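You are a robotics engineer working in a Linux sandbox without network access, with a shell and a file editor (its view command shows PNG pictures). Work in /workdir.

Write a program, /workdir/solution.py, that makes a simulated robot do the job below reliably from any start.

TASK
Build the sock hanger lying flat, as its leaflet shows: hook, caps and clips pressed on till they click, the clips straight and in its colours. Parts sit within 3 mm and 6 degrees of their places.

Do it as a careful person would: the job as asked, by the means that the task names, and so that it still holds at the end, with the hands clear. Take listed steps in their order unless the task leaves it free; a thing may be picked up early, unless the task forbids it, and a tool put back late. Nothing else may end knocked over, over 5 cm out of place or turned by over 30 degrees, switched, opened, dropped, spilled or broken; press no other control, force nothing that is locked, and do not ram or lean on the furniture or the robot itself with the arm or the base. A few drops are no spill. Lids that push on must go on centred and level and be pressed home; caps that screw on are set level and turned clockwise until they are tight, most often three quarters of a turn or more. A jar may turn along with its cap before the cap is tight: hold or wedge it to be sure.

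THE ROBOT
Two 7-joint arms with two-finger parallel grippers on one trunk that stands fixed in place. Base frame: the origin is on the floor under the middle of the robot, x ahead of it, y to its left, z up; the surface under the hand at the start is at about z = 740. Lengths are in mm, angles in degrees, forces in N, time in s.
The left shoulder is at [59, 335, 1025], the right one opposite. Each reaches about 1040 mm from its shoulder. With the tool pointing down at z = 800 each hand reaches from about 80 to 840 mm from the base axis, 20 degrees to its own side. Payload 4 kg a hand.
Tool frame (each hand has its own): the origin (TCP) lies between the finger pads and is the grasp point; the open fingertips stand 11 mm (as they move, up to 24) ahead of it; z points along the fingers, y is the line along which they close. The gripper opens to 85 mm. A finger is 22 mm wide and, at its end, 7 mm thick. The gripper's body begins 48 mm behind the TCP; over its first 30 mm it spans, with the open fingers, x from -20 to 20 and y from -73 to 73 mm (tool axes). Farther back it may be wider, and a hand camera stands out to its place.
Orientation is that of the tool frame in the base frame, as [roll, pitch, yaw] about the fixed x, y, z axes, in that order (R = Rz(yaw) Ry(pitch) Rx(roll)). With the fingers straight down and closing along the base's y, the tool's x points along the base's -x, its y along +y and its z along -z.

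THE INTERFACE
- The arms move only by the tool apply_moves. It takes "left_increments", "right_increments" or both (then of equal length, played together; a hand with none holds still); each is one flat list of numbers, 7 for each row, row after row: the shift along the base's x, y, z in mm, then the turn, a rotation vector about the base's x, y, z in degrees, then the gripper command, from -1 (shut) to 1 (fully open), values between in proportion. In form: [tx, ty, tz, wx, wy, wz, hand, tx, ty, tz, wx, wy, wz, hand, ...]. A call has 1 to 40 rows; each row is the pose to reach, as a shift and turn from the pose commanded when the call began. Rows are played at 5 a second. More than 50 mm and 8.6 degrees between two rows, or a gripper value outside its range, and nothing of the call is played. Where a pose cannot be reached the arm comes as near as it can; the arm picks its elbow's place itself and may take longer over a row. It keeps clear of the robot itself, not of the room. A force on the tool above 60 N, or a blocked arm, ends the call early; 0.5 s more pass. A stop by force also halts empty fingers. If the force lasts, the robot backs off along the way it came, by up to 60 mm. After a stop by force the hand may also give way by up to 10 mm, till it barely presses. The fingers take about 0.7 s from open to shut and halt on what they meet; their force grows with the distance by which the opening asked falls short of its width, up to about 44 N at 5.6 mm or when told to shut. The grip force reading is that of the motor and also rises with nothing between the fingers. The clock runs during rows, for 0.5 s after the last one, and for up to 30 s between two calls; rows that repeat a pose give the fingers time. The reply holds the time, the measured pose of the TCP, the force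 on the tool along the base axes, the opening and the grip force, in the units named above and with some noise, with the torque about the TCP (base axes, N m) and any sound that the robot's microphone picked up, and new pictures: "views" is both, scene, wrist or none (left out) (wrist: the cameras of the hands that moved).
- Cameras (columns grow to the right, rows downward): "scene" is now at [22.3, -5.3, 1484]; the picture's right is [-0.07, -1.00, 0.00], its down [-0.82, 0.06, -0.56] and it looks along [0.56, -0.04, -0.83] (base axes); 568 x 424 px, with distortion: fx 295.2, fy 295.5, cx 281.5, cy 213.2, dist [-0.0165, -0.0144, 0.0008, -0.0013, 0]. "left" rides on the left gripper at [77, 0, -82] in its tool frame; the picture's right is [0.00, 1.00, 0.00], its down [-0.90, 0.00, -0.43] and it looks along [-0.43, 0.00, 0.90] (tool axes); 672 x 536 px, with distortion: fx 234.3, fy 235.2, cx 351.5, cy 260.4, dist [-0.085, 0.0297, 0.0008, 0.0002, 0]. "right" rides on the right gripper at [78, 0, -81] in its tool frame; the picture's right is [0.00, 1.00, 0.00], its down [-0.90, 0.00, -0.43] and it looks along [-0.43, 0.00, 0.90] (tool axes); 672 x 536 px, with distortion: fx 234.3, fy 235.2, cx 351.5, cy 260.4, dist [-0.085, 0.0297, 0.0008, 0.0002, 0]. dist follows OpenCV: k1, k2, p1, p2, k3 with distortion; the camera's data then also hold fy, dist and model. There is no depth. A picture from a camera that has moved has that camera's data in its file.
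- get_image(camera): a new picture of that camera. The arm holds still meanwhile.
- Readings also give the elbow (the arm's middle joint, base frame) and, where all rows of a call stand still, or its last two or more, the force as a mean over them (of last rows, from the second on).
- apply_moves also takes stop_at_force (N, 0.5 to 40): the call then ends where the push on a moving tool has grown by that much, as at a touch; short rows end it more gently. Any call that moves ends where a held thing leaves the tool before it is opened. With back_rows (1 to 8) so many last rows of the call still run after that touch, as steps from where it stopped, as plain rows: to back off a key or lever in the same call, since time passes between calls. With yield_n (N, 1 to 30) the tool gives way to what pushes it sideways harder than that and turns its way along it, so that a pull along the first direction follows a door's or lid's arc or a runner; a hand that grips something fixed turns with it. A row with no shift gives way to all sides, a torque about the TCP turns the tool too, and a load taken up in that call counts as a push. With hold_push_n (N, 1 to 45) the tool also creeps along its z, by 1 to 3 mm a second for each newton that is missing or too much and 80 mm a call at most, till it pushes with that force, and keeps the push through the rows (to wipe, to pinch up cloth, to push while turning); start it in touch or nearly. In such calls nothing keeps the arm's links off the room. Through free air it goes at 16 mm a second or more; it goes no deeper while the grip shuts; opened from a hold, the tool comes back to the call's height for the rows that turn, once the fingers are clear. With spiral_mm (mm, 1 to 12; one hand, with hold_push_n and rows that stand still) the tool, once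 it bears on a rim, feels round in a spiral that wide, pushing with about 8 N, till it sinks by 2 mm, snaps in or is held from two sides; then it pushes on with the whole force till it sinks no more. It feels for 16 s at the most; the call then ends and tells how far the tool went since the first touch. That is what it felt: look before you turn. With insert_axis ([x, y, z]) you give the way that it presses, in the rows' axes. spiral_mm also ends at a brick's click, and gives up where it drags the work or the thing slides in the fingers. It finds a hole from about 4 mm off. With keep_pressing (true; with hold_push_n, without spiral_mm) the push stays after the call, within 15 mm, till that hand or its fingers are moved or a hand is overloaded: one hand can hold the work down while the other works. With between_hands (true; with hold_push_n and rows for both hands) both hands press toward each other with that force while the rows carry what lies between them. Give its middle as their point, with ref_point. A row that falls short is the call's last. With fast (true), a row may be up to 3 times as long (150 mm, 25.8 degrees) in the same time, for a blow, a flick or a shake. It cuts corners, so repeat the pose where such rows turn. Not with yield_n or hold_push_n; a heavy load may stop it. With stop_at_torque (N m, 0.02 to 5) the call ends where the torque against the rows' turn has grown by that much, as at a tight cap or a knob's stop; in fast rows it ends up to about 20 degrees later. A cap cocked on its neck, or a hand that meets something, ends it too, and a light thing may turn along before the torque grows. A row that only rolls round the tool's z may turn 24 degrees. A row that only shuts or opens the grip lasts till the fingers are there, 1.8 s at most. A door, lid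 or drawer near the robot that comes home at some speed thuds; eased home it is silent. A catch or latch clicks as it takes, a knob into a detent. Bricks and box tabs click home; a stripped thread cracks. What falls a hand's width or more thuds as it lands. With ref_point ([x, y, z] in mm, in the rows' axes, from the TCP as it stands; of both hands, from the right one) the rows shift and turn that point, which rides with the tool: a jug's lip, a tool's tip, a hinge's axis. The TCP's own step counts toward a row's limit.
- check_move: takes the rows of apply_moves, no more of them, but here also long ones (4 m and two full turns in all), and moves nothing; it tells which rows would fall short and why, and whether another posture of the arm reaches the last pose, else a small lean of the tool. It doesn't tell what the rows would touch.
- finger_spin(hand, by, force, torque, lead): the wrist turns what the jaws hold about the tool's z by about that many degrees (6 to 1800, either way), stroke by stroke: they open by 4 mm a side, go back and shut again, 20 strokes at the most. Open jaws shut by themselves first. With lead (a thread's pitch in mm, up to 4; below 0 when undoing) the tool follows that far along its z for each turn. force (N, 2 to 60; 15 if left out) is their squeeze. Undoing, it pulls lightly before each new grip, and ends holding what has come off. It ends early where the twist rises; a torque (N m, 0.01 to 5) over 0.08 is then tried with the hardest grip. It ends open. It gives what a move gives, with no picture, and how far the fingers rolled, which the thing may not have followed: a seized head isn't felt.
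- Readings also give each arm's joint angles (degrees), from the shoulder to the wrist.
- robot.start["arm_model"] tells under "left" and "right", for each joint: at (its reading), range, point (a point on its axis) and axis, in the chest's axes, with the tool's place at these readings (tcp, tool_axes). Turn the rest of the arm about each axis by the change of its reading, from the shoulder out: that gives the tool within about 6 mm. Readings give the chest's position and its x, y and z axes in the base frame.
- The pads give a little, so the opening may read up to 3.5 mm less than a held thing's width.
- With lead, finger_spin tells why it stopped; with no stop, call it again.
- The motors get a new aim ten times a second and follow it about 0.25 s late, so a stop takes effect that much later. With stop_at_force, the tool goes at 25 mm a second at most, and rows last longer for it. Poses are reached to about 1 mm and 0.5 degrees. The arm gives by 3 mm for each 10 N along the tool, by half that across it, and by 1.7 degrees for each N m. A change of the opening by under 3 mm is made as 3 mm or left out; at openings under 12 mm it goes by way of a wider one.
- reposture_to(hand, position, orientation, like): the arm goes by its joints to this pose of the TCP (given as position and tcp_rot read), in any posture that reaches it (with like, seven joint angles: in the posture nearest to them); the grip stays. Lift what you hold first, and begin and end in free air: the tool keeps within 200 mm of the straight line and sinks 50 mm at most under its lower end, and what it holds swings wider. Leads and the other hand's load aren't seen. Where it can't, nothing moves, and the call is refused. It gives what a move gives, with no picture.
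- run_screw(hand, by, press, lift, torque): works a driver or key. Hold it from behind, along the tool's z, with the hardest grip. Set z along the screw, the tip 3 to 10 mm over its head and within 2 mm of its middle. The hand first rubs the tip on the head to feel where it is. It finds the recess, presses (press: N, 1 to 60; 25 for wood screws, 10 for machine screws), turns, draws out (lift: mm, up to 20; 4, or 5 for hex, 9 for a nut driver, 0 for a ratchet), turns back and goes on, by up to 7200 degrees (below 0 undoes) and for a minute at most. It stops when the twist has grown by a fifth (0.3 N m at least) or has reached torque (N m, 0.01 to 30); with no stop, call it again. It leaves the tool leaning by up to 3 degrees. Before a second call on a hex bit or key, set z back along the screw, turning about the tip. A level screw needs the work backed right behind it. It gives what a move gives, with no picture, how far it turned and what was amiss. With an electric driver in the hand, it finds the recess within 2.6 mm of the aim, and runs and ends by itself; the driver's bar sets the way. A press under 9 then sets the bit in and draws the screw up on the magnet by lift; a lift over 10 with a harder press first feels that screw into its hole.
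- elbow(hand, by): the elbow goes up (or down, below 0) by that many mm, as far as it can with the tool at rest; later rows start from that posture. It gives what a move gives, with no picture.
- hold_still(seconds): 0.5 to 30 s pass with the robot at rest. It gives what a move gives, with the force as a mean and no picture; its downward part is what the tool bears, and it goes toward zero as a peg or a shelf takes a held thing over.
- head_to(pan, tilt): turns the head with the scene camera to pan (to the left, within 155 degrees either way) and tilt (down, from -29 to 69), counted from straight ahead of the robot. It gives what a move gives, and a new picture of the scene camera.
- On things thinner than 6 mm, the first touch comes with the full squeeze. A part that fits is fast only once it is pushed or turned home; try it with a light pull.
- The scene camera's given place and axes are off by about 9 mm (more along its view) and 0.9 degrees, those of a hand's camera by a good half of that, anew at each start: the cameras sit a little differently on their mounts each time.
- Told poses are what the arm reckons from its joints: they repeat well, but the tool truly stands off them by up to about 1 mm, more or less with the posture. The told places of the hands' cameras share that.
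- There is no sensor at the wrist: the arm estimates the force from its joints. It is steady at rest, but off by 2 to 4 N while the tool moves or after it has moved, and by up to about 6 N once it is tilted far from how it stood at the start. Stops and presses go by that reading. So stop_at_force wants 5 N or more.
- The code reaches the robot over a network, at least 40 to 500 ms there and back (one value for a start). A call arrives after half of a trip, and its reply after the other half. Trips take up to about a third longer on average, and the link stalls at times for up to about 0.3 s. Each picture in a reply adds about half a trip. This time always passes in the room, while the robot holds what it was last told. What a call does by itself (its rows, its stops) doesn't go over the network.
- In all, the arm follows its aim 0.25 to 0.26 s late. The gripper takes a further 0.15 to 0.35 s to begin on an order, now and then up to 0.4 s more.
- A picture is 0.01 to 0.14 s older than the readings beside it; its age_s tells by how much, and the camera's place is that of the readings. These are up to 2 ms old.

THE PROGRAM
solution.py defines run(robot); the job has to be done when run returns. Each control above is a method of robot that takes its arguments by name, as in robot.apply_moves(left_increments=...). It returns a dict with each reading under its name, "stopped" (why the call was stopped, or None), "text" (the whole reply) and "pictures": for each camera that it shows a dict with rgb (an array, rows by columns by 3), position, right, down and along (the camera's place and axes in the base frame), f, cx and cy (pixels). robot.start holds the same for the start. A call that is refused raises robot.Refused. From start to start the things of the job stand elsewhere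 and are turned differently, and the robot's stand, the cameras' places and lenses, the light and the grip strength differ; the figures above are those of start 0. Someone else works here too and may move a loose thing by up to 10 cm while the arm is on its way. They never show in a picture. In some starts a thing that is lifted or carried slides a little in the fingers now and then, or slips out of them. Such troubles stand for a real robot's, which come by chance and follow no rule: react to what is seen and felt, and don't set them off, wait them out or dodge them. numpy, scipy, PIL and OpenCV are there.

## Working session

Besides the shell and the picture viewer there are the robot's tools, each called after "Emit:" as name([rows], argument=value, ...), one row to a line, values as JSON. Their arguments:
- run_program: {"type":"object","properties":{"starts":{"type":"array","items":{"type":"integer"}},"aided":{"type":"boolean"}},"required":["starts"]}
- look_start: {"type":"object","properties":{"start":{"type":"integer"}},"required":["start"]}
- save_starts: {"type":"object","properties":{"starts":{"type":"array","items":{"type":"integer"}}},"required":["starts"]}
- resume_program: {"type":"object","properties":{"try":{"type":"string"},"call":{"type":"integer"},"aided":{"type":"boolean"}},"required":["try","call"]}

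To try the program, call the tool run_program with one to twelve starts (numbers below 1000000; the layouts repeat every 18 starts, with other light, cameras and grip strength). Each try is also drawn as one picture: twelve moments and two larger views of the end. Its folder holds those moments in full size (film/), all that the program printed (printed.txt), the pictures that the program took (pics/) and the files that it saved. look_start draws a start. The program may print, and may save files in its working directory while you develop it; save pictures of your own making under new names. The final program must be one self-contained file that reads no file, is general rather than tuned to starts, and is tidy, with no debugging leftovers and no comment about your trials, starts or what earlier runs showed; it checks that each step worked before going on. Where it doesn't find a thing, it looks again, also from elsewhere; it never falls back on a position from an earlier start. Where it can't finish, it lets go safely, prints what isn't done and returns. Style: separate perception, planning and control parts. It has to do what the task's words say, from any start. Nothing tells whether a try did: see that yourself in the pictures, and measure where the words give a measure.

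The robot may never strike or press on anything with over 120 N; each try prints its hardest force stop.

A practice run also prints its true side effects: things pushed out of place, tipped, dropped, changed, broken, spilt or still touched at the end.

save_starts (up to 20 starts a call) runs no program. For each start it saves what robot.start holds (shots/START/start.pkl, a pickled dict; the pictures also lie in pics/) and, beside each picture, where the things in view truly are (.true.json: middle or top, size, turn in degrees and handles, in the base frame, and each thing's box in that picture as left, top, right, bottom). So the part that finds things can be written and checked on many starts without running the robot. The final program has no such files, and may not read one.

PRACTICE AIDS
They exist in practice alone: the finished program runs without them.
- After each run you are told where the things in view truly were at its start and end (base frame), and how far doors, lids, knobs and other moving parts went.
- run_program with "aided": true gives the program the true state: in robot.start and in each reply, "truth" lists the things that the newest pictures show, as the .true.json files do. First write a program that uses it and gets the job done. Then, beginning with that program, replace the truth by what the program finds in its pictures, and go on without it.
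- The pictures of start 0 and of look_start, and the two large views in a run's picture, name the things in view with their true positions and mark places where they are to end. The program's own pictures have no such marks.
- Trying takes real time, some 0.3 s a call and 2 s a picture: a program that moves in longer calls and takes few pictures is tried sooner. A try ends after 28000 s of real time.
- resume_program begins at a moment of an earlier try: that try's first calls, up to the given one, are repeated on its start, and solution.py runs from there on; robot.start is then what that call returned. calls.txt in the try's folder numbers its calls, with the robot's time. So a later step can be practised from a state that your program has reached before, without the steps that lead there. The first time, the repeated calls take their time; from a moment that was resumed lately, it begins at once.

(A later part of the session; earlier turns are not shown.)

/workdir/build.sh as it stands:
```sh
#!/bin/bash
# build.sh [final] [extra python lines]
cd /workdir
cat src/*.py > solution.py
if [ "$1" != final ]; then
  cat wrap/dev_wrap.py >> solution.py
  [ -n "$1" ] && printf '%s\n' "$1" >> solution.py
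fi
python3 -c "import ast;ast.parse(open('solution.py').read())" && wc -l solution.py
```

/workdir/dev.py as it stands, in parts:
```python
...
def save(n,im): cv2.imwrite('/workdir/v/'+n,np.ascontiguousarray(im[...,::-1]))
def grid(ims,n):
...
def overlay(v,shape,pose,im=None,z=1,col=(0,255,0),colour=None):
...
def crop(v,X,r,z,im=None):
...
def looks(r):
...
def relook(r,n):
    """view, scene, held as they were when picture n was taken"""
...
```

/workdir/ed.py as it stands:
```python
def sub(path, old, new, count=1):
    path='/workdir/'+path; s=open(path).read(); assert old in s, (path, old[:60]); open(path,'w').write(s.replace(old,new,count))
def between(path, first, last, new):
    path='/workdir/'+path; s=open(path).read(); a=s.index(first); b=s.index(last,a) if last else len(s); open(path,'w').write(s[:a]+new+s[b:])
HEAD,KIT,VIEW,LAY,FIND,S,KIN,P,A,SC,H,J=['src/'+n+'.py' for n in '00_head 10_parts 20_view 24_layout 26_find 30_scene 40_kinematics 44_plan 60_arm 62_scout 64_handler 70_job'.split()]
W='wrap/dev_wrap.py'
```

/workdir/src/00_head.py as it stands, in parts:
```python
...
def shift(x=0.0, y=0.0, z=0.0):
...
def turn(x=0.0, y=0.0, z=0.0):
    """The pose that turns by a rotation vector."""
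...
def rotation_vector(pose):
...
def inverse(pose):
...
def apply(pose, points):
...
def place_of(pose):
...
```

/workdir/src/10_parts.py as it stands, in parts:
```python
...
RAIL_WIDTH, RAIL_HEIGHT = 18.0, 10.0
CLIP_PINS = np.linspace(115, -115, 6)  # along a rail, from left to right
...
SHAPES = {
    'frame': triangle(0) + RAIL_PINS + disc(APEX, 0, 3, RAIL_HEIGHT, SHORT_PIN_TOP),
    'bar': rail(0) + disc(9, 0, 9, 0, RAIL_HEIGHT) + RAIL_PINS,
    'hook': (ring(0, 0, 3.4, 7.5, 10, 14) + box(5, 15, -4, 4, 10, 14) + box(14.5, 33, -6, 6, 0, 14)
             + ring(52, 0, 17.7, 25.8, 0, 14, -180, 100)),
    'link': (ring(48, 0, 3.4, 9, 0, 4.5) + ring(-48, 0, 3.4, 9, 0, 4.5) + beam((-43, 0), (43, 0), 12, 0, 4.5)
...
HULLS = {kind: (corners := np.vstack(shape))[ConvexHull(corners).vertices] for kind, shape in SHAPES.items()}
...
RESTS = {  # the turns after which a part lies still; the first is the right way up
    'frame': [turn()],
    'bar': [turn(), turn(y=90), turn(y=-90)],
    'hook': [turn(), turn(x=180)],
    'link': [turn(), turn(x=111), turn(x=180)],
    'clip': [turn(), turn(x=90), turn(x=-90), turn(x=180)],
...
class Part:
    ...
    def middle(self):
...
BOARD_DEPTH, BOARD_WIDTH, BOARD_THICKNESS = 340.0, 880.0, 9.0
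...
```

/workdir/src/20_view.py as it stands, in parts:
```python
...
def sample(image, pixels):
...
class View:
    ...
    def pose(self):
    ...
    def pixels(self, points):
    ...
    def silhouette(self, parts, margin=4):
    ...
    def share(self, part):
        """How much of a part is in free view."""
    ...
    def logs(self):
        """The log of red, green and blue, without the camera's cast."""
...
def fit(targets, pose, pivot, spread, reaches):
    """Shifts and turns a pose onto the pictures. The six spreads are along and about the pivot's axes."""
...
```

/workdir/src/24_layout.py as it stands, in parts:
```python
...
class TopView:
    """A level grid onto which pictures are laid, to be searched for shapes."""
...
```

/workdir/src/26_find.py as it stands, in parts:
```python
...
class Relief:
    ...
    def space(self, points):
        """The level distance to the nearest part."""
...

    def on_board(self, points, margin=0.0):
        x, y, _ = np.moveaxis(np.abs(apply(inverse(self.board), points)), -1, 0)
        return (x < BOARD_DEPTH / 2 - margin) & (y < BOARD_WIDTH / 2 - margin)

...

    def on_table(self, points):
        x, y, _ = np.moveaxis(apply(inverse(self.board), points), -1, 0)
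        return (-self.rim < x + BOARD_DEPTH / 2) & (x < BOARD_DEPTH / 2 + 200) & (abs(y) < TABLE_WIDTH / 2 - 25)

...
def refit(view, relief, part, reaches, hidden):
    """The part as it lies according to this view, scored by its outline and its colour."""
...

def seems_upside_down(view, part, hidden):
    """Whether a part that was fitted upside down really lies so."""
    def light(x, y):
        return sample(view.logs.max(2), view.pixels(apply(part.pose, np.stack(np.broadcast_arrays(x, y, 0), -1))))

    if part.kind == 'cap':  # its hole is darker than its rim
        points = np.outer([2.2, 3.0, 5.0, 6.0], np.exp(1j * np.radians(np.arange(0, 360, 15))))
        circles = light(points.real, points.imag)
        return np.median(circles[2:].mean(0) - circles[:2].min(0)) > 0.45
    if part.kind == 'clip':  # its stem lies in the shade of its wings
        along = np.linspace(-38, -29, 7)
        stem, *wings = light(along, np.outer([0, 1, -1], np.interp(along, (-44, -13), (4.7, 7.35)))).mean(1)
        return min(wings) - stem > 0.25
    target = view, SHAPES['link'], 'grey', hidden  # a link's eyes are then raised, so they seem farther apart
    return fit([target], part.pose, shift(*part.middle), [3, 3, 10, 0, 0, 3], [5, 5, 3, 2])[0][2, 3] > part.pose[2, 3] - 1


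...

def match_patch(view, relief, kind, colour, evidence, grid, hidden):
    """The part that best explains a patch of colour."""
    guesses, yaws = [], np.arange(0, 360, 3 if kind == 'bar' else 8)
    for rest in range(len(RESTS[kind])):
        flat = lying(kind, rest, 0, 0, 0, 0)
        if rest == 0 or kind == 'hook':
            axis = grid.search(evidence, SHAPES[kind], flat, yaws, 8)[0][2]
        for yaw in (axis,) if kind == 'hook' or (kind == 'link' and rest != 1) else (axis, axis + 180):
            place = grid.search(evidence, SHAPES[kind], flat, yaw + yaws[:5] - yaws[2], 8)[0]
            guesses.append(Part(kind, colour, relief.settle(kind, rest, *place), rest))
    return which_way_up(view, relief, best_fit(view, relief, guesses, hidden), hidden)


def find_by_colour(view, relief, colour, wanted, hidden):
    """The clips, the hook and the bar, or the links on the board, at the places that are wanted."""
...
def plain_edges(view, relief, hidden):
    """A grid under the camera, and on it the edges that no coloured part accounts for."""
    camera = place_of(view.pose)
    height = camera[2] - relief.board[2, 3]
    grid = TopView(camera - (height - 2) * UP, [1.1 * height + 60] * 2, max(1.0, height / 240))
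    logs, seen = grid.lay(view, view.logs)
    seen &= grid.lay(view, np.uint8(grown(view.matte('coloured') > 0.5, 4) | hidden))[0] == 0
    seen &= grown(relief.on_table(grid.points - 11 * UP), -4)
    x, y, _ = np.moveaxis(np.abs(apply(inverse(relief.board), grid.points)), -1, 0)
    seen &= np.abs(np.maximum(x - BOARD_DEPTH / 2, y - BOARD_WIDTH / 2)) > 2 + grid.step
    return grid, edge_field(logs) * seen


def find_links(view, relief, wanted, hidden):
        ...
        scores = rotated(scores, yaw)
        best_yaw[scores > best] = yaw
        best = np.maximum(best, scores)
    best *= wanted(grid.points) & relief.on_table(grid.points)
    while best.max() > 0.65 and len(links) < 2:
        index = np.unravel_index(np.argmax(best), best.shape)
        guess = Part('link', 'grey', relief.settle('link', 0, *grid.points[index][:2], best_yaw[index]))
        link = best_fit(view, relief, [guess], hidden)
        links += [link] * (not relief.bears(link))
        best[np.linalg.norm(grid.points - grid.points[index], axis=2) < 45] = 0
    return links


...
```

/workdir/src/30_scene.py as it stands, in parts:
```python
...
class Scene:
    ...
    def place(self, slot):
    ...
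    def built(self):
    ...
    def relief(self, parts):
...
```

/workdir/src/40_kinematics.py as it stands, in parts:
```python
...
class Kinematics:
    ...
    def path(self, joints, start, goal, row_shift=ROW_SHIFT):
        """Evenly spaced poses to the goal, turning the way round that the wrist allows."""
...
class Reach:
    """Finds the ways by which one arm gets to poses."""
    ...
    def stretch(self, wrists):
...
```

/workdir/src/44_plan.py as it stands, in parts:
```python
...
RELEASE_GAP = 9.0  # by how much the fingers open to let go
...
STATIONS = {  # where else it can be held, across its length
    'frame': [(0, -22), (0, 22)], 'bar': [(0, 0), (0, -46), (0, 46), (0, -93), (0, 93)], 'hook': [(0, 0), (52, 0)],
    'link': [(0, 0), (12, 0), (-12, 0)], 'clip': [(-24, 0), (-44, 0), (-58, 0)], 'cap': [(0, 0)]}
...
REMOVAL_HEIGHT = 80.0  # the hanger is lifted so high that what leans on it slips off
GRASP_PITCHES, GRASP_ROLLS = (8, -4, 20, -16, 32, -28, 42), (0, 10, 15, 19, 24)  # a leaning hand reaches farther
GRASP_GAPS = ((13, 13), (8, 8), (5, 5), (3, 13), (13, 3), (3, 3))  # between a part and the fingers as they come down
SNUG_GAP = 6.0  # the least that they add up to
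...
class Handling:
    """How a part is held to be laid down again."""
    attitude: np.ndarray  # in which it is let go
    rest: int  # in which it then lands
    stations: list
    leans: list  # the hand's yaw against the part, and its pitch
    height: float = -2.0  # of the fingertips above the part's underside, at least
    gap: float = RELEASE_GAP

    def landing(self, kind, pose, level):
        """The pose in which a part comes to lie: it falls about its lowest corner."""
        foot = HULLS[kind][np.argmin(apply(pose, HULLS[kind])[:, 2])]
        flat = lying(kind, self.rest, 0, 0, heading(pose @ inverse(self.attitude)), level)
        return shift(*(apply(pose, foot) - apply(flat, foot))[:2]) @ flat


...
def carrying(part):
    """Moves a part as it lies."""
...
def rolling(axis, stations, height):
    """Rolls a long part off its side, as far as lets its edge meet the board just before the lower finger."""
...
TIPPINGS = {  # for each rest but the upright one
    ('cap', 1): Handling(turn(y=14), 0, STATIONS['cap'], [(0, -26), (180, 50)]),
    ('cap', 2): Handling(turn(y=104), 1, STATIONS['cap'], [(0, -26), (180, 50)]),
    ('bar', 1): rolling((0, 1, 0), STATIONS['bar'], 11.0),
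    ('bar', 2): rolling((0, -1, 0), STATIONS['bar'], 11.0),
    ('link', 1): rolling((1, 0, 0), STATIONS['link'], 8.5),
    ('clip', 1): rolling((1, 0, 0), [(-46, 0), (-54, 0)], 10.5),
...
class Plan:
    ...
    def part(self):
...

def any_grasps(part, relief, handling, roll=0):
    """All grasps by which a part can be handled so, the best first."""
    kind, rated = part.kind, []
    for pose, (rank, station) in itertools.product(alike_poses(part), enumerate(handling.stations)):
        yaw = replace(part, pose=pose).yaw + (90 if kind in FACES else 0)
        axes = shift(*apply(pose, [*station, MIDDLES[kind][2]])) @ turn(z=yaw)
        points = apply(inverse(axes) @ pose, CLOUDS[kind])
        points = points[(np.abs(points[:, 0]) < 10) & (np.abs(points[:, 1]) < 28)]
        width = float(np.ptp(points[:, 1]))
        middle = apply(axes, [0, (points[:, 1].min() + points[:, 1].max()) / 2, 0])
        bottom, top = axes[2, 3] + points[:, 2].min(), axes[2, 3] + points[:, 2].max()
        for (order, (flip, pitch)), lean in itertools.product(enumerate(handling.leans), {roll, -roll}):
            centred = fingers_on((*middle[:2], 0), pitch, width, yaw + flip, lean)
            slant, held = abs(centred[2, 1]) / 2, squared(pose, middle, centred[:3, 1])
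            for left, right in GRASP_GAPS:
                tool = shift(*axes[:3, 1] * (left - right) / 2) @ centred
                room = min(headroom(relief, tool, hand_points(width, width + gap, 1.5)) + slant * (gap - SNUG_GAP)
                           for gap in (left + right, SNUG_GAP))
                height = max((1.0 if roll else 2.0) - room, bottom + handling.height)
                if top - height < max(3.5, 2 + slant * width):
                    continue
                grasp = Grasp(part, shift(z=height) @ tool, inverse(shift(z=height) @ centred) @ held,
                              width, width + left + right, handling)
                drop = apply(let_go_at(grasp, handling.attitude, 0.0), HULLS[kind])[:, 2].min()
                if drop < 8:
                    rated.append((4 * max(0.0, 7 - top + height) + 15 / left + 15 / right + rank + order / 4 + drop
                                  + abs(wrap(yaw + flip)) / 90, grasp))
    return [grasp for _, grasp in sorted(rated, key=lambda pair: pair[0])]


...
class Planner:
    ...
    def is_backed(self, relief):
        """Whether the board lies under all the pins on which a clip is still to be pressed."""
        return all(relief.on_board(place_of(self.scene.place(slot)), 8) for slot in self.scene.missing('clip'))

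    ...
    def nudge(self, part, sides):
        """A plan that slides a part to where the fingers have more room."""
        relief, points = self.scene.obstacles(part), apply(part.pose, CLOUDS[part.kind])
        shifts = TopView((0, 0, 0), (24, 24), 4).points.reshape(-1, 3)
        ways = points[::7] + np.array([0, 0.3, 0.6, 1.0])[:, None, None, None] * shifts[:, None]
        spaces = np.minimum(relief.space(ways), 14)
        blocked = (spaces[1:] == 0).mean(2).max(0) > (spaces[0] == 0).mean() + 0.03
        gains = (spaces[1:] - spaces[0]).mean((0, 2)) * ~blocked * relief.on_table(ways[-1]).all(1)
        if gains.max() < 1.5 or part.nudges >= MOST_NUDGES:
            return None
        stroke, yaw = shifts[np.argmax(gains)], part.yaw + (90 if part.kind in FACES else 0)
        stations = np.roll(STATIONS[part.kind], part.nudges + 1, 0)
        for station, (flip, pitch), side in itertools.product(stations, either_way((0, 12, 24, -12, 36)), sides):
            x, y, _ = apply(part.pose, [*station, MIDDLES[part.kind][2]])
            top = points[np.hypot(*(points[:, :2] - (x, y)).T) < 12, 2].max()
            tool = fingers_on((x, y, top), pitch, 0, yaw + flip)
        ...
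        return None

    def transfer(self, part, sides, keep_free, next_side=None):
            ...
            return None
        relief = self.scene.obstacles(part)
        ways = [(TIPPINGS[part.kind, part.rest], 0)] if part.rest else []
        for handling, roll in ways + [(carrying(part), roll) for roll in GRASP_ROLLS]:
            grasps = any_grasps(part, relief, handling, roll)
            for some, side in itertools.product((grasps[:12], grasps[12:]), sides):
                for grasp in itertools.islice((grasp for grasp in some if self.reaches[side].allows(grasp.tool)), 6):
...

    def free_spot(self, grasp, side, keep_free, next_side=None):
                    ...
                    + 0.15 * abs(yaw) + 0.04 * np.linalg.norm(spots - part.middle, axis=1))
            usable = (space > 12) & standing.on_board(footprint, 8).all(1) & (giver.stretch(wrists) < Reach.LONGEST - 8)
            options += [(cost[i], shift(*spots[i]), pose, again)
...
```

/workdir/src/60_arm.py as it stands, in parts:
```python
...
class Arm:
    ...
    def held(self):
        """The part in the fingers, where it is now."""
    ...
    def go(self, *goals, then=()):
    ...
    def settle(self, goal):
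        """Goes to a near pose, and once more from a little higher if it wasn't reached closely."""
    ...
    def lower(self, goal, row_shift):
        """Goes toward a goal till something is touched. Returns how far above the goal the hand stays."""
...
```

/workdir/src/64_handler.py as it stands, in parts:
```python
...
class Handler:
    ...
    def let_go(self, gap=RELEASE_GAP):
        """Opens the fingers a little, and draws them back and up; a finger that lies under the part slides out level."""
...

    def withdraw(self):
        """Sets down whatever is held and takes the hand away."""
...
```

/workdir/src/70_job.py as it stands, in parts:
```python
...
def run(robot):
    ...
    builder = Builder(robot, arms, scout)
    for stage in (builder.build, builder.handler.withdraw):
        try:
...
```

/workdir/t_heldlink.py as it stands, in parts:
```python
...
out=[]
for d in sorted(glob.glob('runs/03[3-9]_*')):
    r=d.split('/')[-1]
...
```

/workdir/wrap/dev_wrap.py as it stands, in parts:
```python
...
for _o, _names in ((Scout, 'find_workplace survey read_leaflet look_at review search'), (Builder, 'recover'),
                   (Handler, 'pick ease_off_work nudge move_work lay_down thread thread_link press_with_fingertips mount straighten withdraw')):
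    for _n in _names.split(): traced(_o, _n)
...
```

View /workdir/v/a.png

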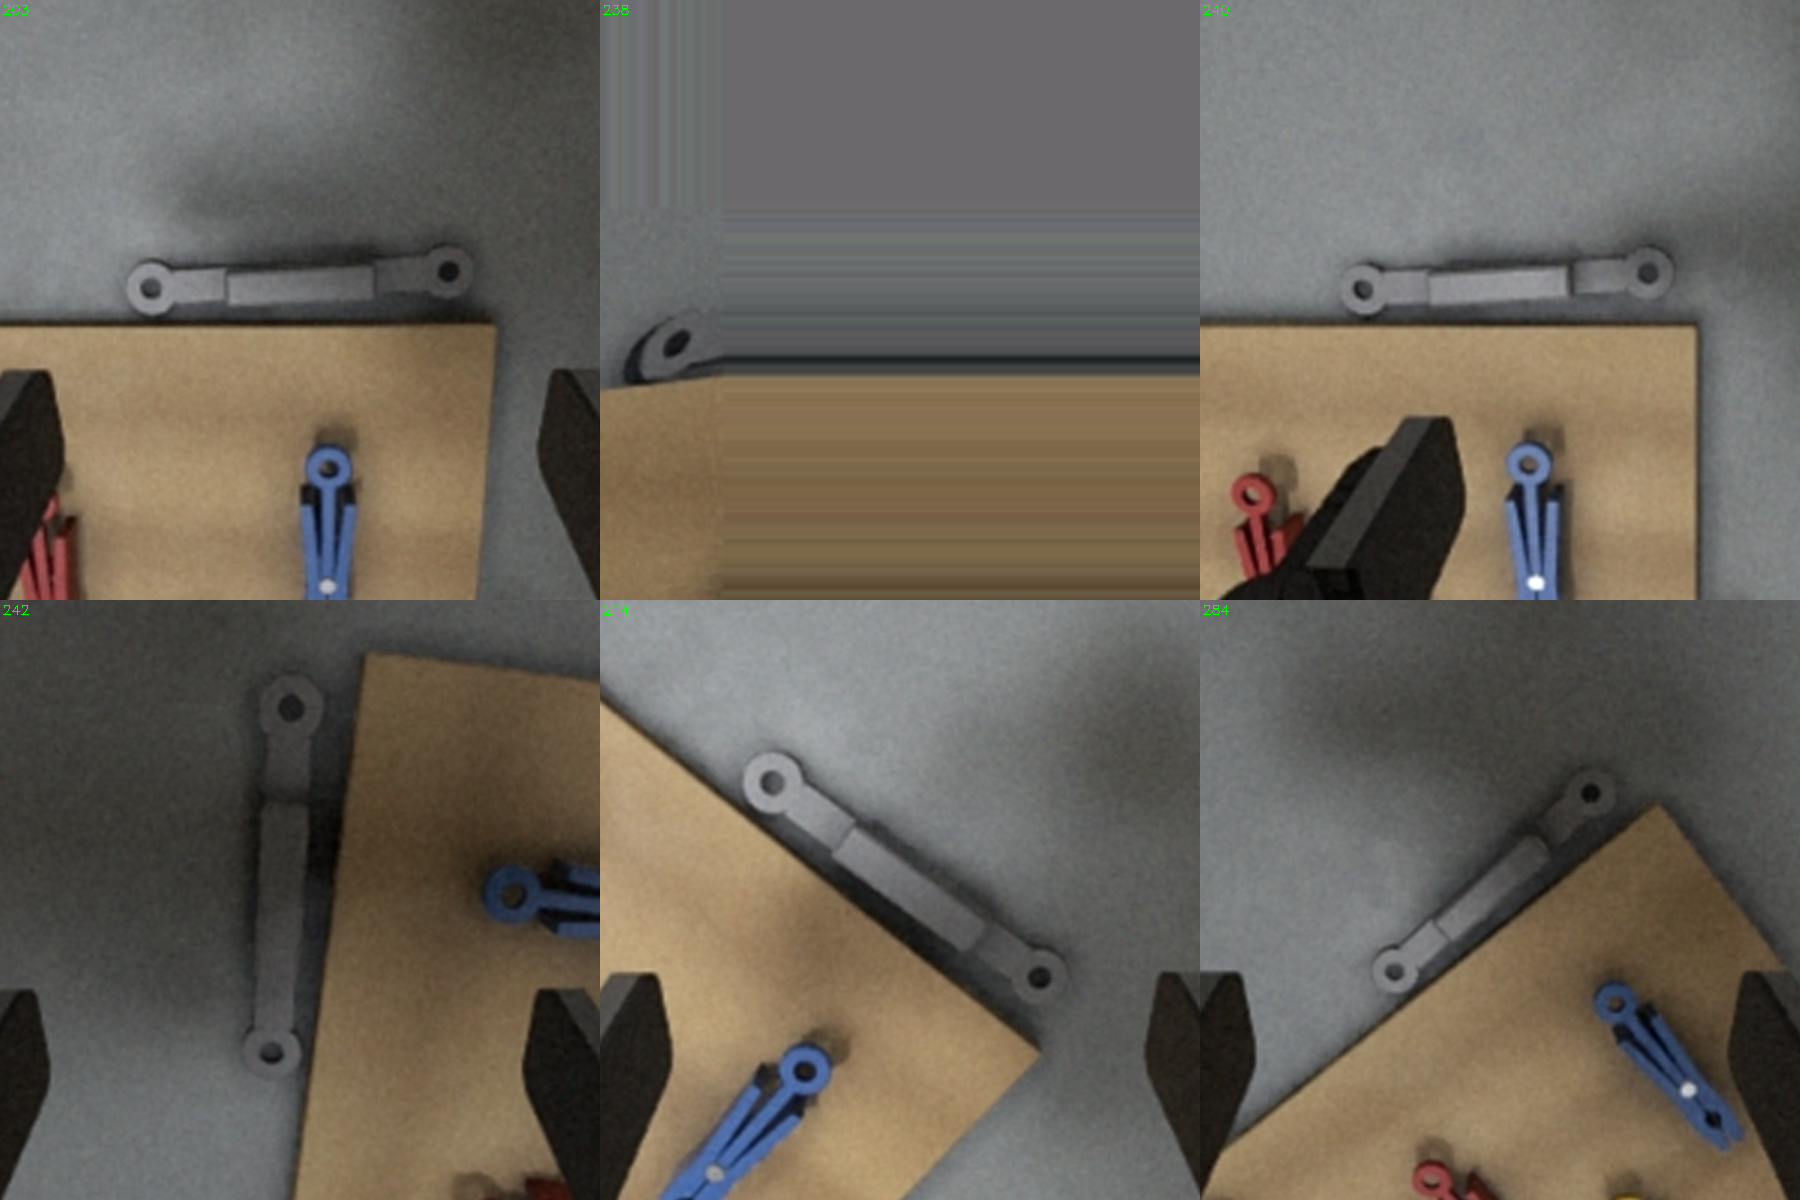

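```bash
cd /workdir && cp -r src src_bak2 && cat > /tmp/e.py <<'EOF'
import sys; sys.path.insert(0,'/workdir')
from ed import *
sub(KIT, "'bar': [turn(), turn(y=90), turn(y=-90)],", "'bar': [turn(), turn(y=90), turn(y=-90), turn(y=139)],")
between(FIND, "    def on_board(self", "    def on_table(self", '''    def beyond_board(self, points):
        """How far points lie outside the board's edge: below zero if they are over the board."""
        x, y, _ = np.moveaxis(np.abs(apply(inverse(self.board), points)), -1, 0)
        return np.maximum(x - BOARD_DEPTH / 2, y - BOARD_WIDTH / 2)

    def bears(self, part):
        """Whether a part lies wholly over the board."""
        return self.beyond_board(apply(part.pose, HULLS[part.kind])).max() < 0

''')
sub(FIND, '''    x, y, _ = np.moveaxis(np.abs(apply(inverse(relief.board), grid.points)), -1, 0)
    seen &= np.abs(np.maximum(x - BOARD_DEPTH / 2, y - BOARD_WIDTH / 2)) > 2 + grid.step
''', '''    seen &= np.abs(relief.beyond_board(grid.points)) > 2 + grid.step
''')
sub(FIND, "links += [link] * (not relief.bears(link))", "links += [] if relief.bears(link) else [link]")
sub(P, "relief.on_board(place_of(self.scene.place(slot)), 8) for", "relief.beyond_board(place_of(self.scene.place(slot))) < -8 for")
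sub(P, "usable = (space > 12) & standing.on_board(footprint, 8).all(1) & (giver.stretch(wrists) < Reach.LONGEST - 8)",
 "usable = ((space > 12) & (standing.beyond_board(footprint).max(1) < -8)\n                      & (giver.stretch(wrists) < Reach.LONGEST - 8))")
sub(P, "        spaces = np.minimum(relief.space(ways), 14)\n", """        from_edge = relief.beyond_board(ways) * np.sign(relief.beyond_board(part.middle))
        spaces = np.clip(np.minimum(relief.space(ways), from_edge), 0, 14)
""")
sub(P, "GRASP_PITCHES, GRASP_ROLLS = (8, -4, 20, -16, 32, -28, 42), (0, 10, 15, 19, 24)  # a leaning hand reaches farther\n",
"""GRASP_PITCHES = (8, -4, 20, -16, 32, -28, 42)  # a leaning hand reaches farther
GRASP_ROLLS = ((0, 2.0), (10, 1.0), (15, 1.0), (19, 1.0), (24, 1.0), (0, 0.3))  # each with the fingertips' clearance
""")
sub(P, """    gap: float = RELEASE_GAP

    def landing""", """    gap: float = RELEASE_GAP
    roll: float = 0.0  # of the hand, to either side
    clearance: float = 2.0  # under the fingertips

    def landing""")
sub(P, "    ('link', 1): rolling(", "    ('bar', 3): replace(rolling((0, 1, 0), STATIONS['bar'][1:], 11.0), height=-2.0, roll=20, clearance=1.0),\n    ('link', 1): rolling(")
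sub(P, "def any_grasps(part, relief, handling, roll=0):", "def any_grasps(part, relief, handling):")
sub(P, "enumerate(handling.leans), {roll, -roll}):", "enumerate(handling.leans), rolls):")
sub(P, "    kind, rated = part.kind, []\n", "    kind, rolls, rated = part.kind, {handling.roll, -handling.roll}, []\n")
sub(P, "(1.0 if roll else 2.0) - room", "handling.clearance - room")
sub(P, """        ways = [(TIPPINGS[part.kind, part.rest], 0)] if part.rest else []
        for handling, roll in ways + [(carrying(part), roll) for roll in GRASP_ROLLS]:
            grasps = any_grasps(part, relief, handling, roll)
""", """        ways = [TIPPINGS[part.kind, part.rest]] if part.rest else []
        ways += [replace(carrying(part), roll=roll, clearance=clearance) for roll, clearance in GRASP_ROLLS]
        for handling in ways:
            grasps = any_grasps(part, relief, handling)
""")
EOF
python3 /tmp/e.py; grep -n "on_board" src/*.py t_sim.py tx/*.py | head
cat > t_bar.py <<'EOF'
from dev import *
import os
def pins(view, part):
    def spread(ys):
        x, y, z = np.meshgrid(np.linspace(-3.5, 3.5, 6), np.linspace(-4, 4, 7), [RAIL_HEIGHT + 1])
        patch = np.stack([x, y, z], -1).reshape(1, -1, 3) + np.outer(ys, [0, 1, 0])[:, None]
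        px = view.pixels(apply(part.pose, patch))
        return sample(view.logs.max(2), px), sample(view.clear, px).all(1)
    ys = np.r_[CLIP_PINS]
    a, s1 = spread(ys); b, s2 = spread(ys + 19 * np.sign(ys))
    return np.median((a - b).std(1)[s1 & s2])
def test(tag, v, rel, p):
    hid = np.zeros(v.rgb.shape[:2], bool); out = []
    for rest in (0, 3):
        g = replace(p, pose=rel.settle('bar', rest, *p.middle[:2], p.yaw), rest=rest); out.append(refit(v, rel, g, [8, 5, 3, 2], hid))
    return f'{tag} d{np.linalg.norm(place_of(v.pose)-p.middle):.0f} {out[0].score:.2f} {out[1].score:.2f} P{pins(v, out[0]):.3f}'
for d in sorted(glob.glob('runs/03[3-9]_*')):
    r = d.split('/')[-1]; L = looks(r); res = []
    for l, nx in zip(L, L[1:]):
        if not nx['scene'] or l['held']: continue
        b = [q for q in l['scene']['loose'] if q[0] == 'bar'] if l['scene'] else []
        if not b: continue
        v, sc, h = relook(r, l['n']); b = [q for q in nx['scene']['loose'] if q[0] == 'bar'] or b; p = Part(*b[0])
        if v.share(p) > 0.8 and v.pose[2, 3] > 1000: res.append(test(l['n'], v, sc.relief([]), p))
    print(r[-2:], ' | '.join(res[:(9 if '67' in r else 3)]))
EOF
python3 t_bar.py
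```

```text
51 57 d295 0.89 0.77 P0.161 | 156 d282 0.94 0.80 P0.085 | 168 d283 0.95 0.80 P0.086
52 142 d284 0.96 0.81 P0.089 | 154 d285 0.96 0.81 P0.084
53 118 d295 0.95 0.80 P0.096 | 130 d296 0.95 0.81 P0.104
54 126 d286 0.95 0.80 P0.123 | 138 d287 0.95 0.80 P0.087
55 143 d299 0.94 0.83 P0.072 | 155 d301 0.95 0.82 P0.075
56 106 d290 0.95 0.81 P0.087 | 118 d290 0.95 0.81 P0.102
57 47 d329 0.86 0.72 P0.146 | 102 d302 0.95 0.82 P0.088 | 116 d302 0.94 0.81 P0.083
58 45 d338 0.85 0.74 P0.206 | 99 d288 0.95 0.82 P0.086 | 113 d289 0.95 0.80 P0.093
59 113 d294 0.95 0.82 P0.097 | 125 d294 0.96 0.81 P0.117
60 137 d292 0.59 0.65 P0.049 | 154 d293 0.95 0.81 P0.115 | 172 d292 0.94 0.80 P0.098
61 47 d304 0.88 0.78 P0.190 | 136 d289 0.94 0.80 P0.092 | 149 d289 0.94 0.80 P0.106
62 129 d289 0.95 0.79 P0.111 | 141 d288 0.94 0.80 P0.089
63 121 d375 0.80 0.77 P0.212 | 166 d294 0.95 0.85 P0.098 | 181 d294 0.96 0.84 P0.092
64 115 d288 0.96 0.81 P0.075 | 127 d289 0.96 0.81 P0.097 | 287 d287 0.96 0.82 P0.093
65 99 d302 0.95 0.82 P0.065 | 111 d302 0.95 0.82 P0.066
66 159 d294 0.95 0.80 P0.069 | 171 d294 0.95 0.81 P0.067
67 71 d316 0.87 0.74 P0.140 | 111 d292 0.94 0.81 P0.065 | 123 d292 0.89 0.85 P0.006 | 135 d293 0.89 0.85 P0.005 | 148 d292 0.89 0.86 P0.006 | 233 d287 0.88 0.85 P0.011 | 245 d287 0.87 0.85 P0.010 | 308 d292 0.88 0.85 P0.007 | 324 d318 0.89 0.71 P0.003
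68 136 d283 0.94 0.84 P0.117 | 146 d283 0.94 0.82 P0.097 | 159 d282 0.95 0.80 P0.085
```

```bash
cd /workdir && cat > t_tmp.py <<'EOF'
from dev import *
r='035_start67'; ims=[]
for ns in ((119,121,123),(131,133,135)):
    vs=[relook(r,n)[0] for n in ns]; sc=relook(r,ns[0])[1]
    for a in (125,139,155):
        g=sc.relief([]).settle('bar',3,505,-66,178.5)@turn(y=a-139)
        piv=g@shift(0,0,5)
        p,f=fit([(v,SHAPES['bar'],'teal',None) for v in vs],g,piv,[8,8,8,2,20,5],[8,8,5,5,3,2,2,2])
        print(f, p[:3,3], rotation_vector(turn(z=-178.5)@p), apply(p,HULLS['bar'])[:,2].min()-sc.level)
    for v in vs:
        im=overlay(v,SHAPES['bar'],p,None,6,(255,0,255)); ims.append(np.hstack([crop(v,apply(p,[0,y,5]),25,6,im) for y in (0,-140)]))
save('a.png',grid(ims,3))
EOF
python3 t_tmp.py
```

```text
0.7769965045025187 [513.25 -64.16 768.47] [ -0.25 136.27  -0.09] -0.8815732061850667
0.8192334612357316 [512.78 -64.51 767.99] [ -0.18 141.93   0.23] -1.9813078400457016
0.8535057724611276 [511.54 -64.87 768.14] [ -0.23 157.32   0.18] -4.163445692061373
0.7484858678576314 [509.28 -63.99 767.62] [  0.26 136.01   0.29] -1.7612697770423438
0.7871133306112511 [509.03 -63.98 768.32] [  0.24 141.43   0.23] -1.8080193864526564
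0.8576344483715744 [507.96 -64.41 769.18] [  0.25 156.21   0.09] -3.018307499652792
```

View /workdir/v/a.png

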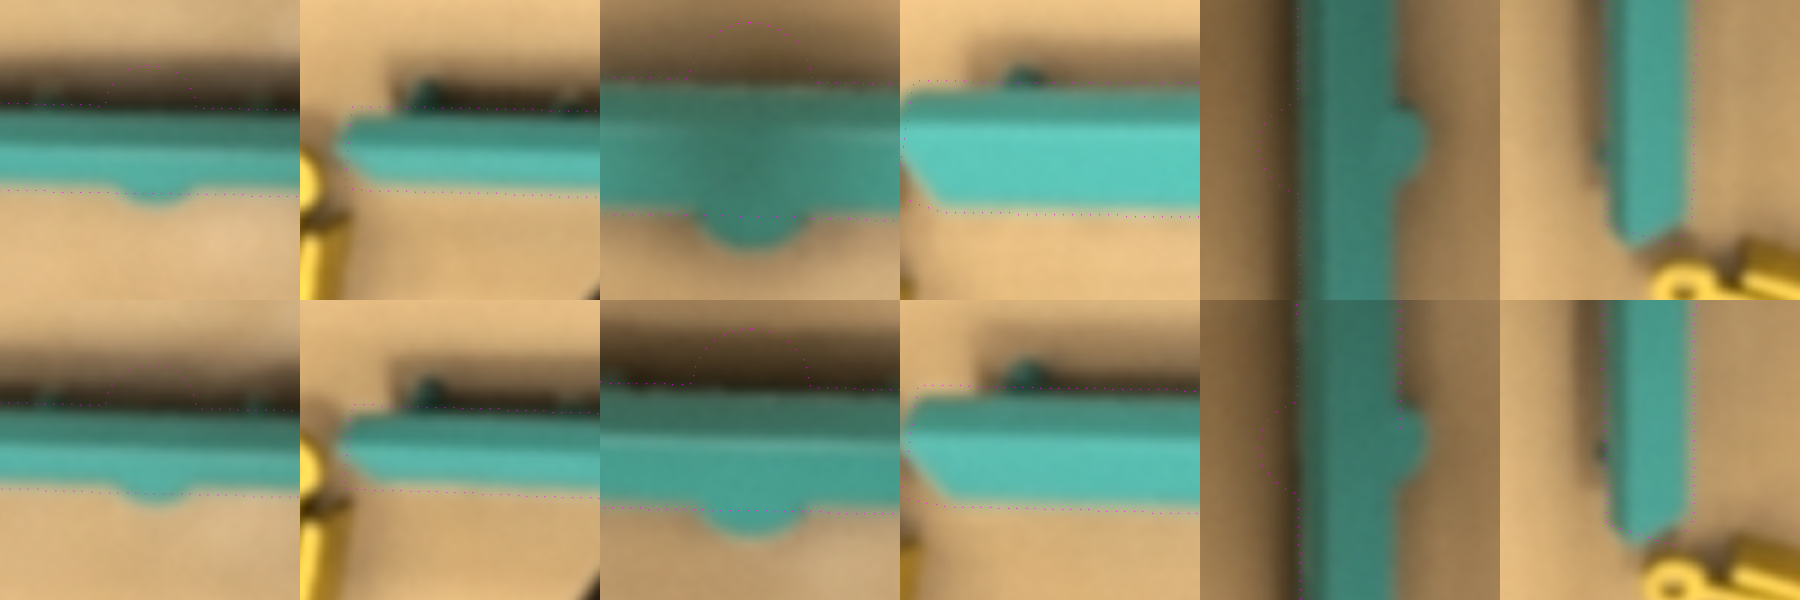

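```bash
cd /workdir && cat > /tmp/e.py <<'EOF'
import sys; sys.path.insert(0,'/workdir')
from ed import *
sub(KIT, "turn(y=139)],", "turn(y=41) @ turn(x=180)],")
between(FIND, "def seems_upside_down", "def match_patch", '''def seems_upside_down(view, upright, flipped, hidden):
    """Whether a part that was fitted both ways up really lies upside down."""
    def light(part, x, y, z=0.0):
        return sample(view.logs.max(2), view.pixels(apply(part.pose, np.stack(np.broadcast_arrays(x, y, z), -1))))

    if flipped.kind == 'cap':  # its hole is darker than its rim
        points = np.outer([2.2, 3.0, 5.0, 6.0], np.exp(1j * np.radians(np.arange(0, 360, 15))))
        circles = light(flipped, points.real, points.imag)
        return np.median(circles[2:].mean(0) - circles[:2].min(0)) > 0.45
    if flipped.kind == 'clip':  # its stem lies in the shade of its wings
        along = np.linspace(-38, -29, 7)
        stem, *wings = light(flipped, along, np.outer([0, 1, -1], np.interp(along, (-44, -13), (4.7, 7.35)))).mean(1)
        return min(wings) - stem > 0.25
    if flipped.kind == 'bar':  # where its pins should stand, it looks as it does between them
        x, y, _ = TopView((0, 0, 0), (3.6, 4), 1.2).points.reshape(-1, 3).T
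        at, between = (light(upright, x, y + CLIP_PINS[:, None] + aside, RAIL_HEIGHT + 1) for aside in (0, 18))
        return np.median((at - between).std(1)) < 0.035
    target = view, SHAPES['link'], 'grey', hidden  # a link's eyes are then raised, so they seem farther apart
    pose = fit([target], flipped.pose, shift(*flipped.middle), [3, 3, 10, 0, 0, 3], [5, 5, 3, 2])[0]
    return pose[2, 3] > flipped.pose[2, 3] - 1


def which_way_up(view, relief, part, hidden):
    """Settles whether a part that isn't on its side is upright or upside down, which its outline hardly tells."""
    last = len(RESTS[part.kind]) - 1
    if part.kind == 'hook' or 0 < part.rest < last:
        return part

    def fitted(rest):
        guess = replace(part, pose=relief.settle(part.kind, rest, *part.middle[:2], part.yaw), rest=rest)
        return part if rest == part.rest else refit(view, relief, guess, [5, 3, 2], hidden)

    upright, flipped = fitted(0), fitted(last)
    return flipped if seems_upside_down(view, upright, flipped, hidden) else upright


''')
EOF
python3 /tmp/e.py
cat > t_bar.py <<'EOF'
from dev import *
import dev
_s=dev.seems_upside_down
def spy(view,u,f,h):
    r=_s(view,u,f,h)
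    if u.kind=='bar':
        L=lambda part,x,y,z: sample(view.logs.max(2), view.pixels(apply(part.pose, np.stack(np.broadcast_arrays(x, y, z), -1))))
        x, y, _ = TopView((0, 0, 0), (3.6, 4), 1.2).points.reshape(-1, 3).T
        at, between = (L(u, x, y + CLIP_PINS[:, None] + aside, RAIL_HEIGHT + 1) for aside in (0, 18))
        info.append(f'{u.score:.2f}/{f.score:.2f} P{np.median((at - between).std(1)):.3f}')
    return r
dev.seems_upside_down=spy
for d in sorted(glob.glob('runs/03[3-9]_*')):
    r = d.split('/')[-1]; L = looks(r); res = []
    for l, nx in zip(L, L[1:]):
        if not nx['scene'] or l['held'] or len(res)>=(16 if '67' in r else 3): continue
        b = [q for q in nx['scene']['loose'] if q[0] == 'bar']
        if not b: continue
        v, sc, h = relook(r, l['n']); p = Part(*b[0]); info=[]
        if v.share(p) > 0.8:
            f=[q for q in find_by_colour(v, sc.relief(sc.built()), 'teal', lambda P: np.linalg.norm((P-p.middle)[...,:2],axis=-1)<60, v.silhouette([q for q in sc.built() if q.kind=='hook'])) if q.kind=='bar']
            res.append(f"{l['n']} "+' '.join(f'r{q.rest}' for q in f)+' '+' '.join(info))
    print(r[-2:], ' | '.join(res))
EOF
python3 t_bar.py
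```

```text
51 57 r0 0.89/0.83 P0.164
52 
53 
54 
55 72 r0 0.84/0.86 P0.276
56 
57 47 r0 0.86/0.84 P0.144 | 49 r0 0.88/0.81 P0.239
58 45 r0 0.84/0.84 P0.208
59 
60 110 r2 
61 47 r0 0.88/0.79 P0.188
62 
63 121 r0 0.79/0.44 P0.219
64 76 r0 0.88/0.84 P0.270 | 285 r0 0.75/0.67 P0.126
65 
66 
67 71 r0 0.87/0.83 P0.142 | 119 r3 0.81/0.86 P0.006 | 121 r3 0.87/0.92 P0.011 | 131 r3 0.81/0.87 P0.006 | 133 r3 0.85/0.91 P0.008 | 229 r3 0.76/0.77 P0.010 | 306 r3 0.64/0.61 P0.010 | 324 r3 0.89/0.93 P0.004 | 326 r0 0.84/0.93 P0.054 | 401 r3 0.77/0.76 P0.005 | 499 r3 0.61/0.58 P0.012 | 501  0.79/-0.01 P0.004 | 555 r3 0.63/0.59 P0.003 | 557 r3 0.81/0.79 P0.004 | 655 r3 0.66/0.63 P0.009 | 657 r3 0.77/0.49 P0.004
68 49 r0 0.81/0.27 P0.219 | 136 r0 0.94/0.85 P0.118 | 144 r0 0.91/0.77 P0.219
```

```bash
cd /workdir && cat > /tmp/e.py <<'EOF'
import sys; sys.path.insert(0,'/workdir')
from ed import *
sub(FIND, '''        at, between = (light(upright, x, y + CLIP_PINS[:, None] + aside, RAIL_HEIGHT + 1) for aside in (0, 18))
        return np.median((at - between).std(1)) < 0.035
''', '''        at, *beside = (light(upright, x, y + CLIP_PINS[:, None] + aside, RAIL_HEIGHT + 1) for aside in (0, 14, -14))
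        return np.median((at - np.mean(beside, 0)).std(1)) < 0.035
''')
sub('t_bar.py', '''at, between = (L(u, x, y + CLIP_PINS[:, None] + aside, RAIL_HEIGHT + 1) for aside in (0, 18))''', '''at, *b = (L(u, x, y + CLIP_PINS[:, None] + aside, RAIL_HEIGHT + 1) for aside in (0, 14,-14)); between=np.mean(b,0)''')
sub('t_bar.py', "if q[0] == 'bar']\n", "if q[0] == 'bar'] or l['scene'] and [q for q in l['scene']['loose'] if q[0] == 'bar']\n")
sub('t_bar.py', "16 if", "24 if")
EOF
python3 /tmp/e.py; python3 t_bar.py
```

```text
51 57 r0 0.89/0.83 P0.165 | 156 r0 0.94/0.83 P0.085 | 168 r0 0.95/0.83 P0.087
52 142 r0 0.96/0.85 P0.087 | 154 r0 0.96/0.85 P0.084
53 118 r0 0.95/0.84 P0.103 | 130 r0 0.95/0.84 P0.101
54 126 r0 0.95/0.83 P0.125 | 138 r0 0.95/0.84 P0.091
55 72 r0 0.84/0.86 P0.278 | 143 r0 0.94/0.86 P0.072 | 155 r0 0.95/0.85 P0.076
56 106 r0 0.95/0.84 P0.085 | 118 r0 0.95/0.84 P0.102
57 47 r0 0.86/0.84 P0.148 | 49 r0 0.88/0.81 P0.243 | 102 r0 0.95/0.85 P0.095
58 45 r0 0.84/0.84 P0.208 | 99 r0 0.94/0.86 P0.080 | 113 r0 0.95/0.84 P0.093
59 113 r0 0.95/0.85 P0.098 | 125 r0 0.96/0.85 P0.116
60 110 r2  | 137 r2  | 154 r0 0.95/0.84 P0.115
61 47 r0 0.88/0.79 P0.190 | 136 r0 0.94/0.83 P0.092 | 149 r0 0.94/0.83 P0.106
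62 129 r0 0.95/0.84 P0.111 | 141 r0 0.94/0.84 P0.092
63 121 r0 0.79/0.44 P0.213 | 166 r0 0.95/0.88 P0.096 | 181 r0 0.96/0.87 P0.094
64 76 r0 0.88/0.84 P0.274 | 115 r0 0.96/0.84 P0.074 | 127 r0 0.96/0.84 P0.097
65 99 r0 0.95/0.85 P0.060 | 111 r0 0.95/0.85 P0.064
66 159 r0 0.95/0.83 P0.067 | 171 r0 0.95/0.85 P0.070
67 71 r0 0.87/0.83 P0.142 | 111 r0 0.94/0.84 P0.062 | 119 r3 0.81/0.86 P0.007 | 121 r3 0.87/0.92 P0.005 | 123 r3 0.89/0.92 P0.004 | 131 r3 0.81/0.87 P0.005 | 133 r3 0.85/0.91 P0.007 | 135 r3 0.89/0.91 P0.004 | 148 r3 0.89/0.93 P0.005 | 229 r3 0.76/0.77 P0.009 | 233 r3 0.88/0.92 P0.009 | 245 r3 0.88/0.91 P0.009 | 306 r3 0.64/0.61 P0.027 | 308 r3 0.88/0.92 P0.004 | 324 r3 0.89/0.93 P0.005 | 326 r0 0.84/0.93 P0.095 | 342 r3 0.89/0.92 P0.005 | 354 r3 0.89/0.92 P0.005 | 401 r3 0.77/0.76 P0.003 | 417 r3 0.89/0.93 P0.005 | 429 r3 0.88/0.92 P0.005 | 499 r3 0.61/0.58 P0.033 | 501  0.79/-0.01 P0.003 | 515 r3 0.88/0.93 P0.005
68 49 r0 0.81/0.27 P0.222 | 136 r0 0.94/0.85 P0.121 | 144 r0 0.91/0.77 P0.218
```

```bash
cd /workdir && cat > /tmp/e.py <<'EOF'
import sys; sys.path.insert(0,'/workdir')
from ed import *
between(H, "    def withdraw(self):", None, '''    def set_down(self):
        """Lowers whatever is held till it touches, and lets it go."""
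        arm = self.arm
        if arm.grasp:
            underside = apply(arm.held.pose, HULLS[arm.held.kind])[:, 2].min()
            arm.lower(shift(z=self.scene.level - BOARD_THICKNESS - underside) @ arm.pose, 4)
            self.let_go()
''')
sub(J, "for stage in (builder.build, builder.handler.withdraw):", "for stage in (builder.build, builder.handler.set_down, builder.handler.free_hand, arms.park):")
sub(W, "straighten withdraw", "straighten set_down")
EOF
python3 /tmp/e.py; echo 'MOST_STEPS = 16' > tx/short.py; python3 rs.py 035_start67 116 tx/short.py
```

```text
2799 solution.py
```

Emit:
resume_program(try="035_start67", call=116)

```text
start 67: the program ran to its end; ended at 252 s after 29 calls; force stops 0; side effects: none; picture: runs/036_start67/film.png
truly, at the start (base frame, mm): white hanger frame middle [613.0, -75.0, 760.0], turned -80.0 degrees; teal hanger bar middle [473.0, -71.0, 760.0], turned -72.0 degrees; grey hanger link middle [750.0, 2.0, 755.0], turned -154.0 degrees; grey hanger link middle [719.0, -542.0, 755.0], turned -25.0 degrees; teal hanger hook middle [703.0, -345.0, 756.0], turned -125.0 degrees; black press cap middle [700.0, 303.0, 755.0], turned 64.0 degrees; black press cap middle [808.0, 291.0, 746.0], turned -160.0 degrees; black press cap middle [716.0, -162.0, 755.0], turned -173.0 degrees; black press cap middle [714.0, -217.0, 755.0], turned 8.0 degrees; red hanger clip middle [479.0, 201.0, 756.0], turned -120.0 degrees; yellow hanger clip middle [458.0, -392.0, 756.0], turned -121.0 degrees; blue hanger clip middle [648.0, 142.0, 756.0], turned 72.0 degrees; blue hanger clip middle [580.0, -420.0, 756.0], turned -90.0 degrees; yellow hanger clip middle [548.0, -541.0, 756.0], turned -69.0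 degrees; red hanger clip middle [581.0, 204.0, 756.0], turned 100.0 degrees; blue hanger clip middle [541.0, -313.0, 756.0], turned -41.0 degrees
truly, at the end (base frame, mm): white hanger frame middle [665.0, -117.0, 760.0], turned -90.0 degrees; teal hanger bar middle [543.0, -34.0, 760.0], turned -120.0 degrees; grey hanger link middle [750.0, 2.0, 755.0], turned -154.0 degrees; grey hanger link middle [719.0, -542.0, 755.0], turned -25.0 degrees; teal hanger hook middle [723.0, -117.0, 756.0], turned -88.0 degrees; black press cap middle [700.0, 303.0, 755.0], turned 64.0 degrees; black press cap middle [808.0, 291.0, 746.0], turned -160.0 degrees; black press cap middle [716.0, -162.0, 755.0], turned -173.0 degrees; black press cap middle [714.0, -217.0, 755.0], turned 8.0 degrees; red hanger clip middle [480.0, 201.0, 756.0], turned -120.0 degrees; yellow hanger clip middle [458.0, -392.0, 756.0], turned -121.0 degrees; blue hanger clip middle [648.0, 142.0, 756.0], turned 72.0 degrees; blue hanger clip middle [580.0, -420.0, 756.0], turned -90.0 degrees; yellow hanger clip middle [548.0, -541.0, 756.0], turned -69.0 degrees; red hanger clip middle [581.0, 204.0, 756.0], turned 100.0 degrees; blue hanger clip middle [583.0, -320.0, 756.0], turned -90.0 degrees
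Trouble: the right arm was stopped: out of reach
Trouble: the right arm was stopped: out of reach
Trouble: the right arm was stopped: out of reach
Trouble: the right arm was stopped: out of reach
Trouble: the right arm was stopped: out of reach
Trouble: the right arm was stopped: out of reach
Trouble: the right arm was stopped: out of reach
Trouble: the right arm was stopped: out of reach
Trouble: the right arm was stopped: out of reach
Stopped: too much went wrong
Stopped: the right arm was stopped: out of reach
Stopped: the right arm was stopped: out of reach
Not done: the bar, the left link, the right link, the frame's left cap, the frame's right cap, the bar's left cap, the bar's right cap, the frame's clip 1, the frame's clip 2, the frame's clip 3, the frame's clip 4, the frame's clip 5, the frame's clip 6, the bar's clip 1, the bar's clip 2, the bar's clip 3, the bar's clip 4, the bar's clip 5, the bar's clip 6
```

```bash
cd /workdir && ./lg 036_start67 1 40; sed -n 125,132p runs/036_start67/calls.txt
```

```text
< next_plan Plan(right G(teal bar r0 [466.9 -72.7 h18.3] s0.00 tool[470.8 -69.9 776.7 y-71.7 p8.0 r-0.0] w27.0 o53.0) -> [542.9 -116.9 h-0.2]) (0.1s)
> look_at teal bar r0 [466.9 -72.7 h18.3] s0.00 -71.69
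 #1 212s r 4 [472.6 -88.5 939.3 y-71.6 p11.8 r0.3] F [2. 0. 0.] w84.8
 #2 picture 003_right
 observe view3 [466.93 -72.71 754.69] 110 (1.5s)
 new teal bar r3 [506.2 -65.0 769.0 h-1.3 t139.0] s0.92
 gone teal bar r0 [466.9 -72.7 h18.3] s0.00
< next_plan Plan(right G(teal bar r3 [506.2 -65.0 769.0 h-1.3 t139.0] s0.92 tool[516.5 -111.3 780.2 y-91.3 p-0.0 r-20.0] w20.1 o46.1) -> [540.6 -32.8 761.9 h-30.1 t35.5])
> look_at teal bar r3 [506.2 -65.0 769.0 h-1.3 t139.0] s0.92 -91.35
 #3 215s r 4 [509.1 -81.8 948.9 y-91.5 p12.1 r0.1] F [ 1. -0. 0.] w84.8
 #4 picture 005_right
 observe view5 [509.47 -65.08 765.27] 110 (1.5s)
 fresh teal bar r3 [506.6 -64.9 769.0 h-1.3 t139.0] s0.92 moved [0.39 0.06 0. ]
< next_plan Plan(right G(teal bar r3 [506.6 -64.9 769.0 h-1.3 t139.0] s0.92 tool[517.0 -111.2 780.2 y-91.3 p-0.0 r-20.0] w20.1 o46.1) -> [540.6 -32.8 761.9 h-30.1 t35.5])
> pick G(teal bar r3 [506.6 -64.9 769.0 h-1.3 t139.0] s0.92 tool[517.0 -111.2 780.2 y-91.3 p-0.0 r-20.0] w20.1 o46.1)
 #5 219s r 7 [516.9 -111.4 807.5 y-91.3 p-0.1 r-20.2] F [-0. 1. 1.] w46.0
 #6 221s r 7 [516.9 -111.2 783.4 y-91.3 p-0.1 r-20.1] F [ 1. -0. 1.] w46.0 s8
 #7 222s r 1 [516.9 -111.2 783.5 y-91.3 p-0.1 r-20.1] F [ 1. -1. 1.] w26.0
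 #8 224s r 3 [516.8 -111.2 780.0 y-91.3 p-0.1 r-20.1] F [ 1. -1. 0.] w26.0 s8
 #9 225s r 1 [517.2 -111.0 780.9 y-91.4 p-0.1 r-20.1] F [ 1. -1. 1.] w10.0
 #10 227s r 6 [516.9 -111.1 825.8 y-91.3 p-0.0 r-20.1] F [ 0. -1. 1.] w10.0
> lay_down [540.6 -32.8 761.9 h-30.1 t35.5]
 #11 228s r 2 [517.1 -111.3 838.2 y-91.3 p-0.0 r-20.1] F [ 0. -2. -1.] w10.0
 #12 229s r 2 [517.3 -111.5 880.3 y-91.3 p-0.1 r-20.1] F [ 0. -1. 0.] w10.0
 #13 231s r reposture_to [517.4 -111.2 880.5 y-91.3 p-0.3 r-20.1] F [0. 0. 1.] w10.0
 #14 234s r 14 [508.8 -68.1 838.4 y-119.8 p0.1 r54.4] F [ 0. 1. -1.] w10.0
 #15 picture 016_right
 held teal bar r3 [543.0 -35.3 823.1 h-30.6 t34.2] s0.85 moved [ 2.04 -0.26 2.97] [ 0.02 -1.29 -0.58]
 observe view16 [537.67 -31.11 754.69] 100 (0.6s)
 #16 236s r 2 [506.5 -66.0 799.8 y-120.1 p-0.3 r53.2] F [-1. 2. -0.] w10.0
 #17 238s r 8 [507.3 -66.0 775.7 y-119.9 p-1.0 r53.6] F [-1. 1. 5.] w10.0 s8
 #18 240s r 1 [507.4 -66.0 775.7 y-119.9 p-1.0 r53.7] F [ 0. 1. -0.] w16.0
 #19 243s r 12 [488.3 -56.4 832.7 y-119.5 p-0.3 r53.1] F [-1. 2. -1.] w16.0
 !! TROUBLE the right arm was stopped: out of reach
> recover
 #20 244s r 2 [488.4 -56.2 832.3 y-119.6 p-0.3 r53.2] F [-1. 2. -1.] w15.6
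 !! TROUBLE the right arm was stopped: out of reach
125 225.2 s apply_moves
126 227.1 s apply_moves
127 228.1 s apply_moves
128 229.2 s apply_moves
129 230.9 s reposture_to
130 234.3 s apply_moves
131 234.5 s get_image
132 236.2 s apply_moves
```

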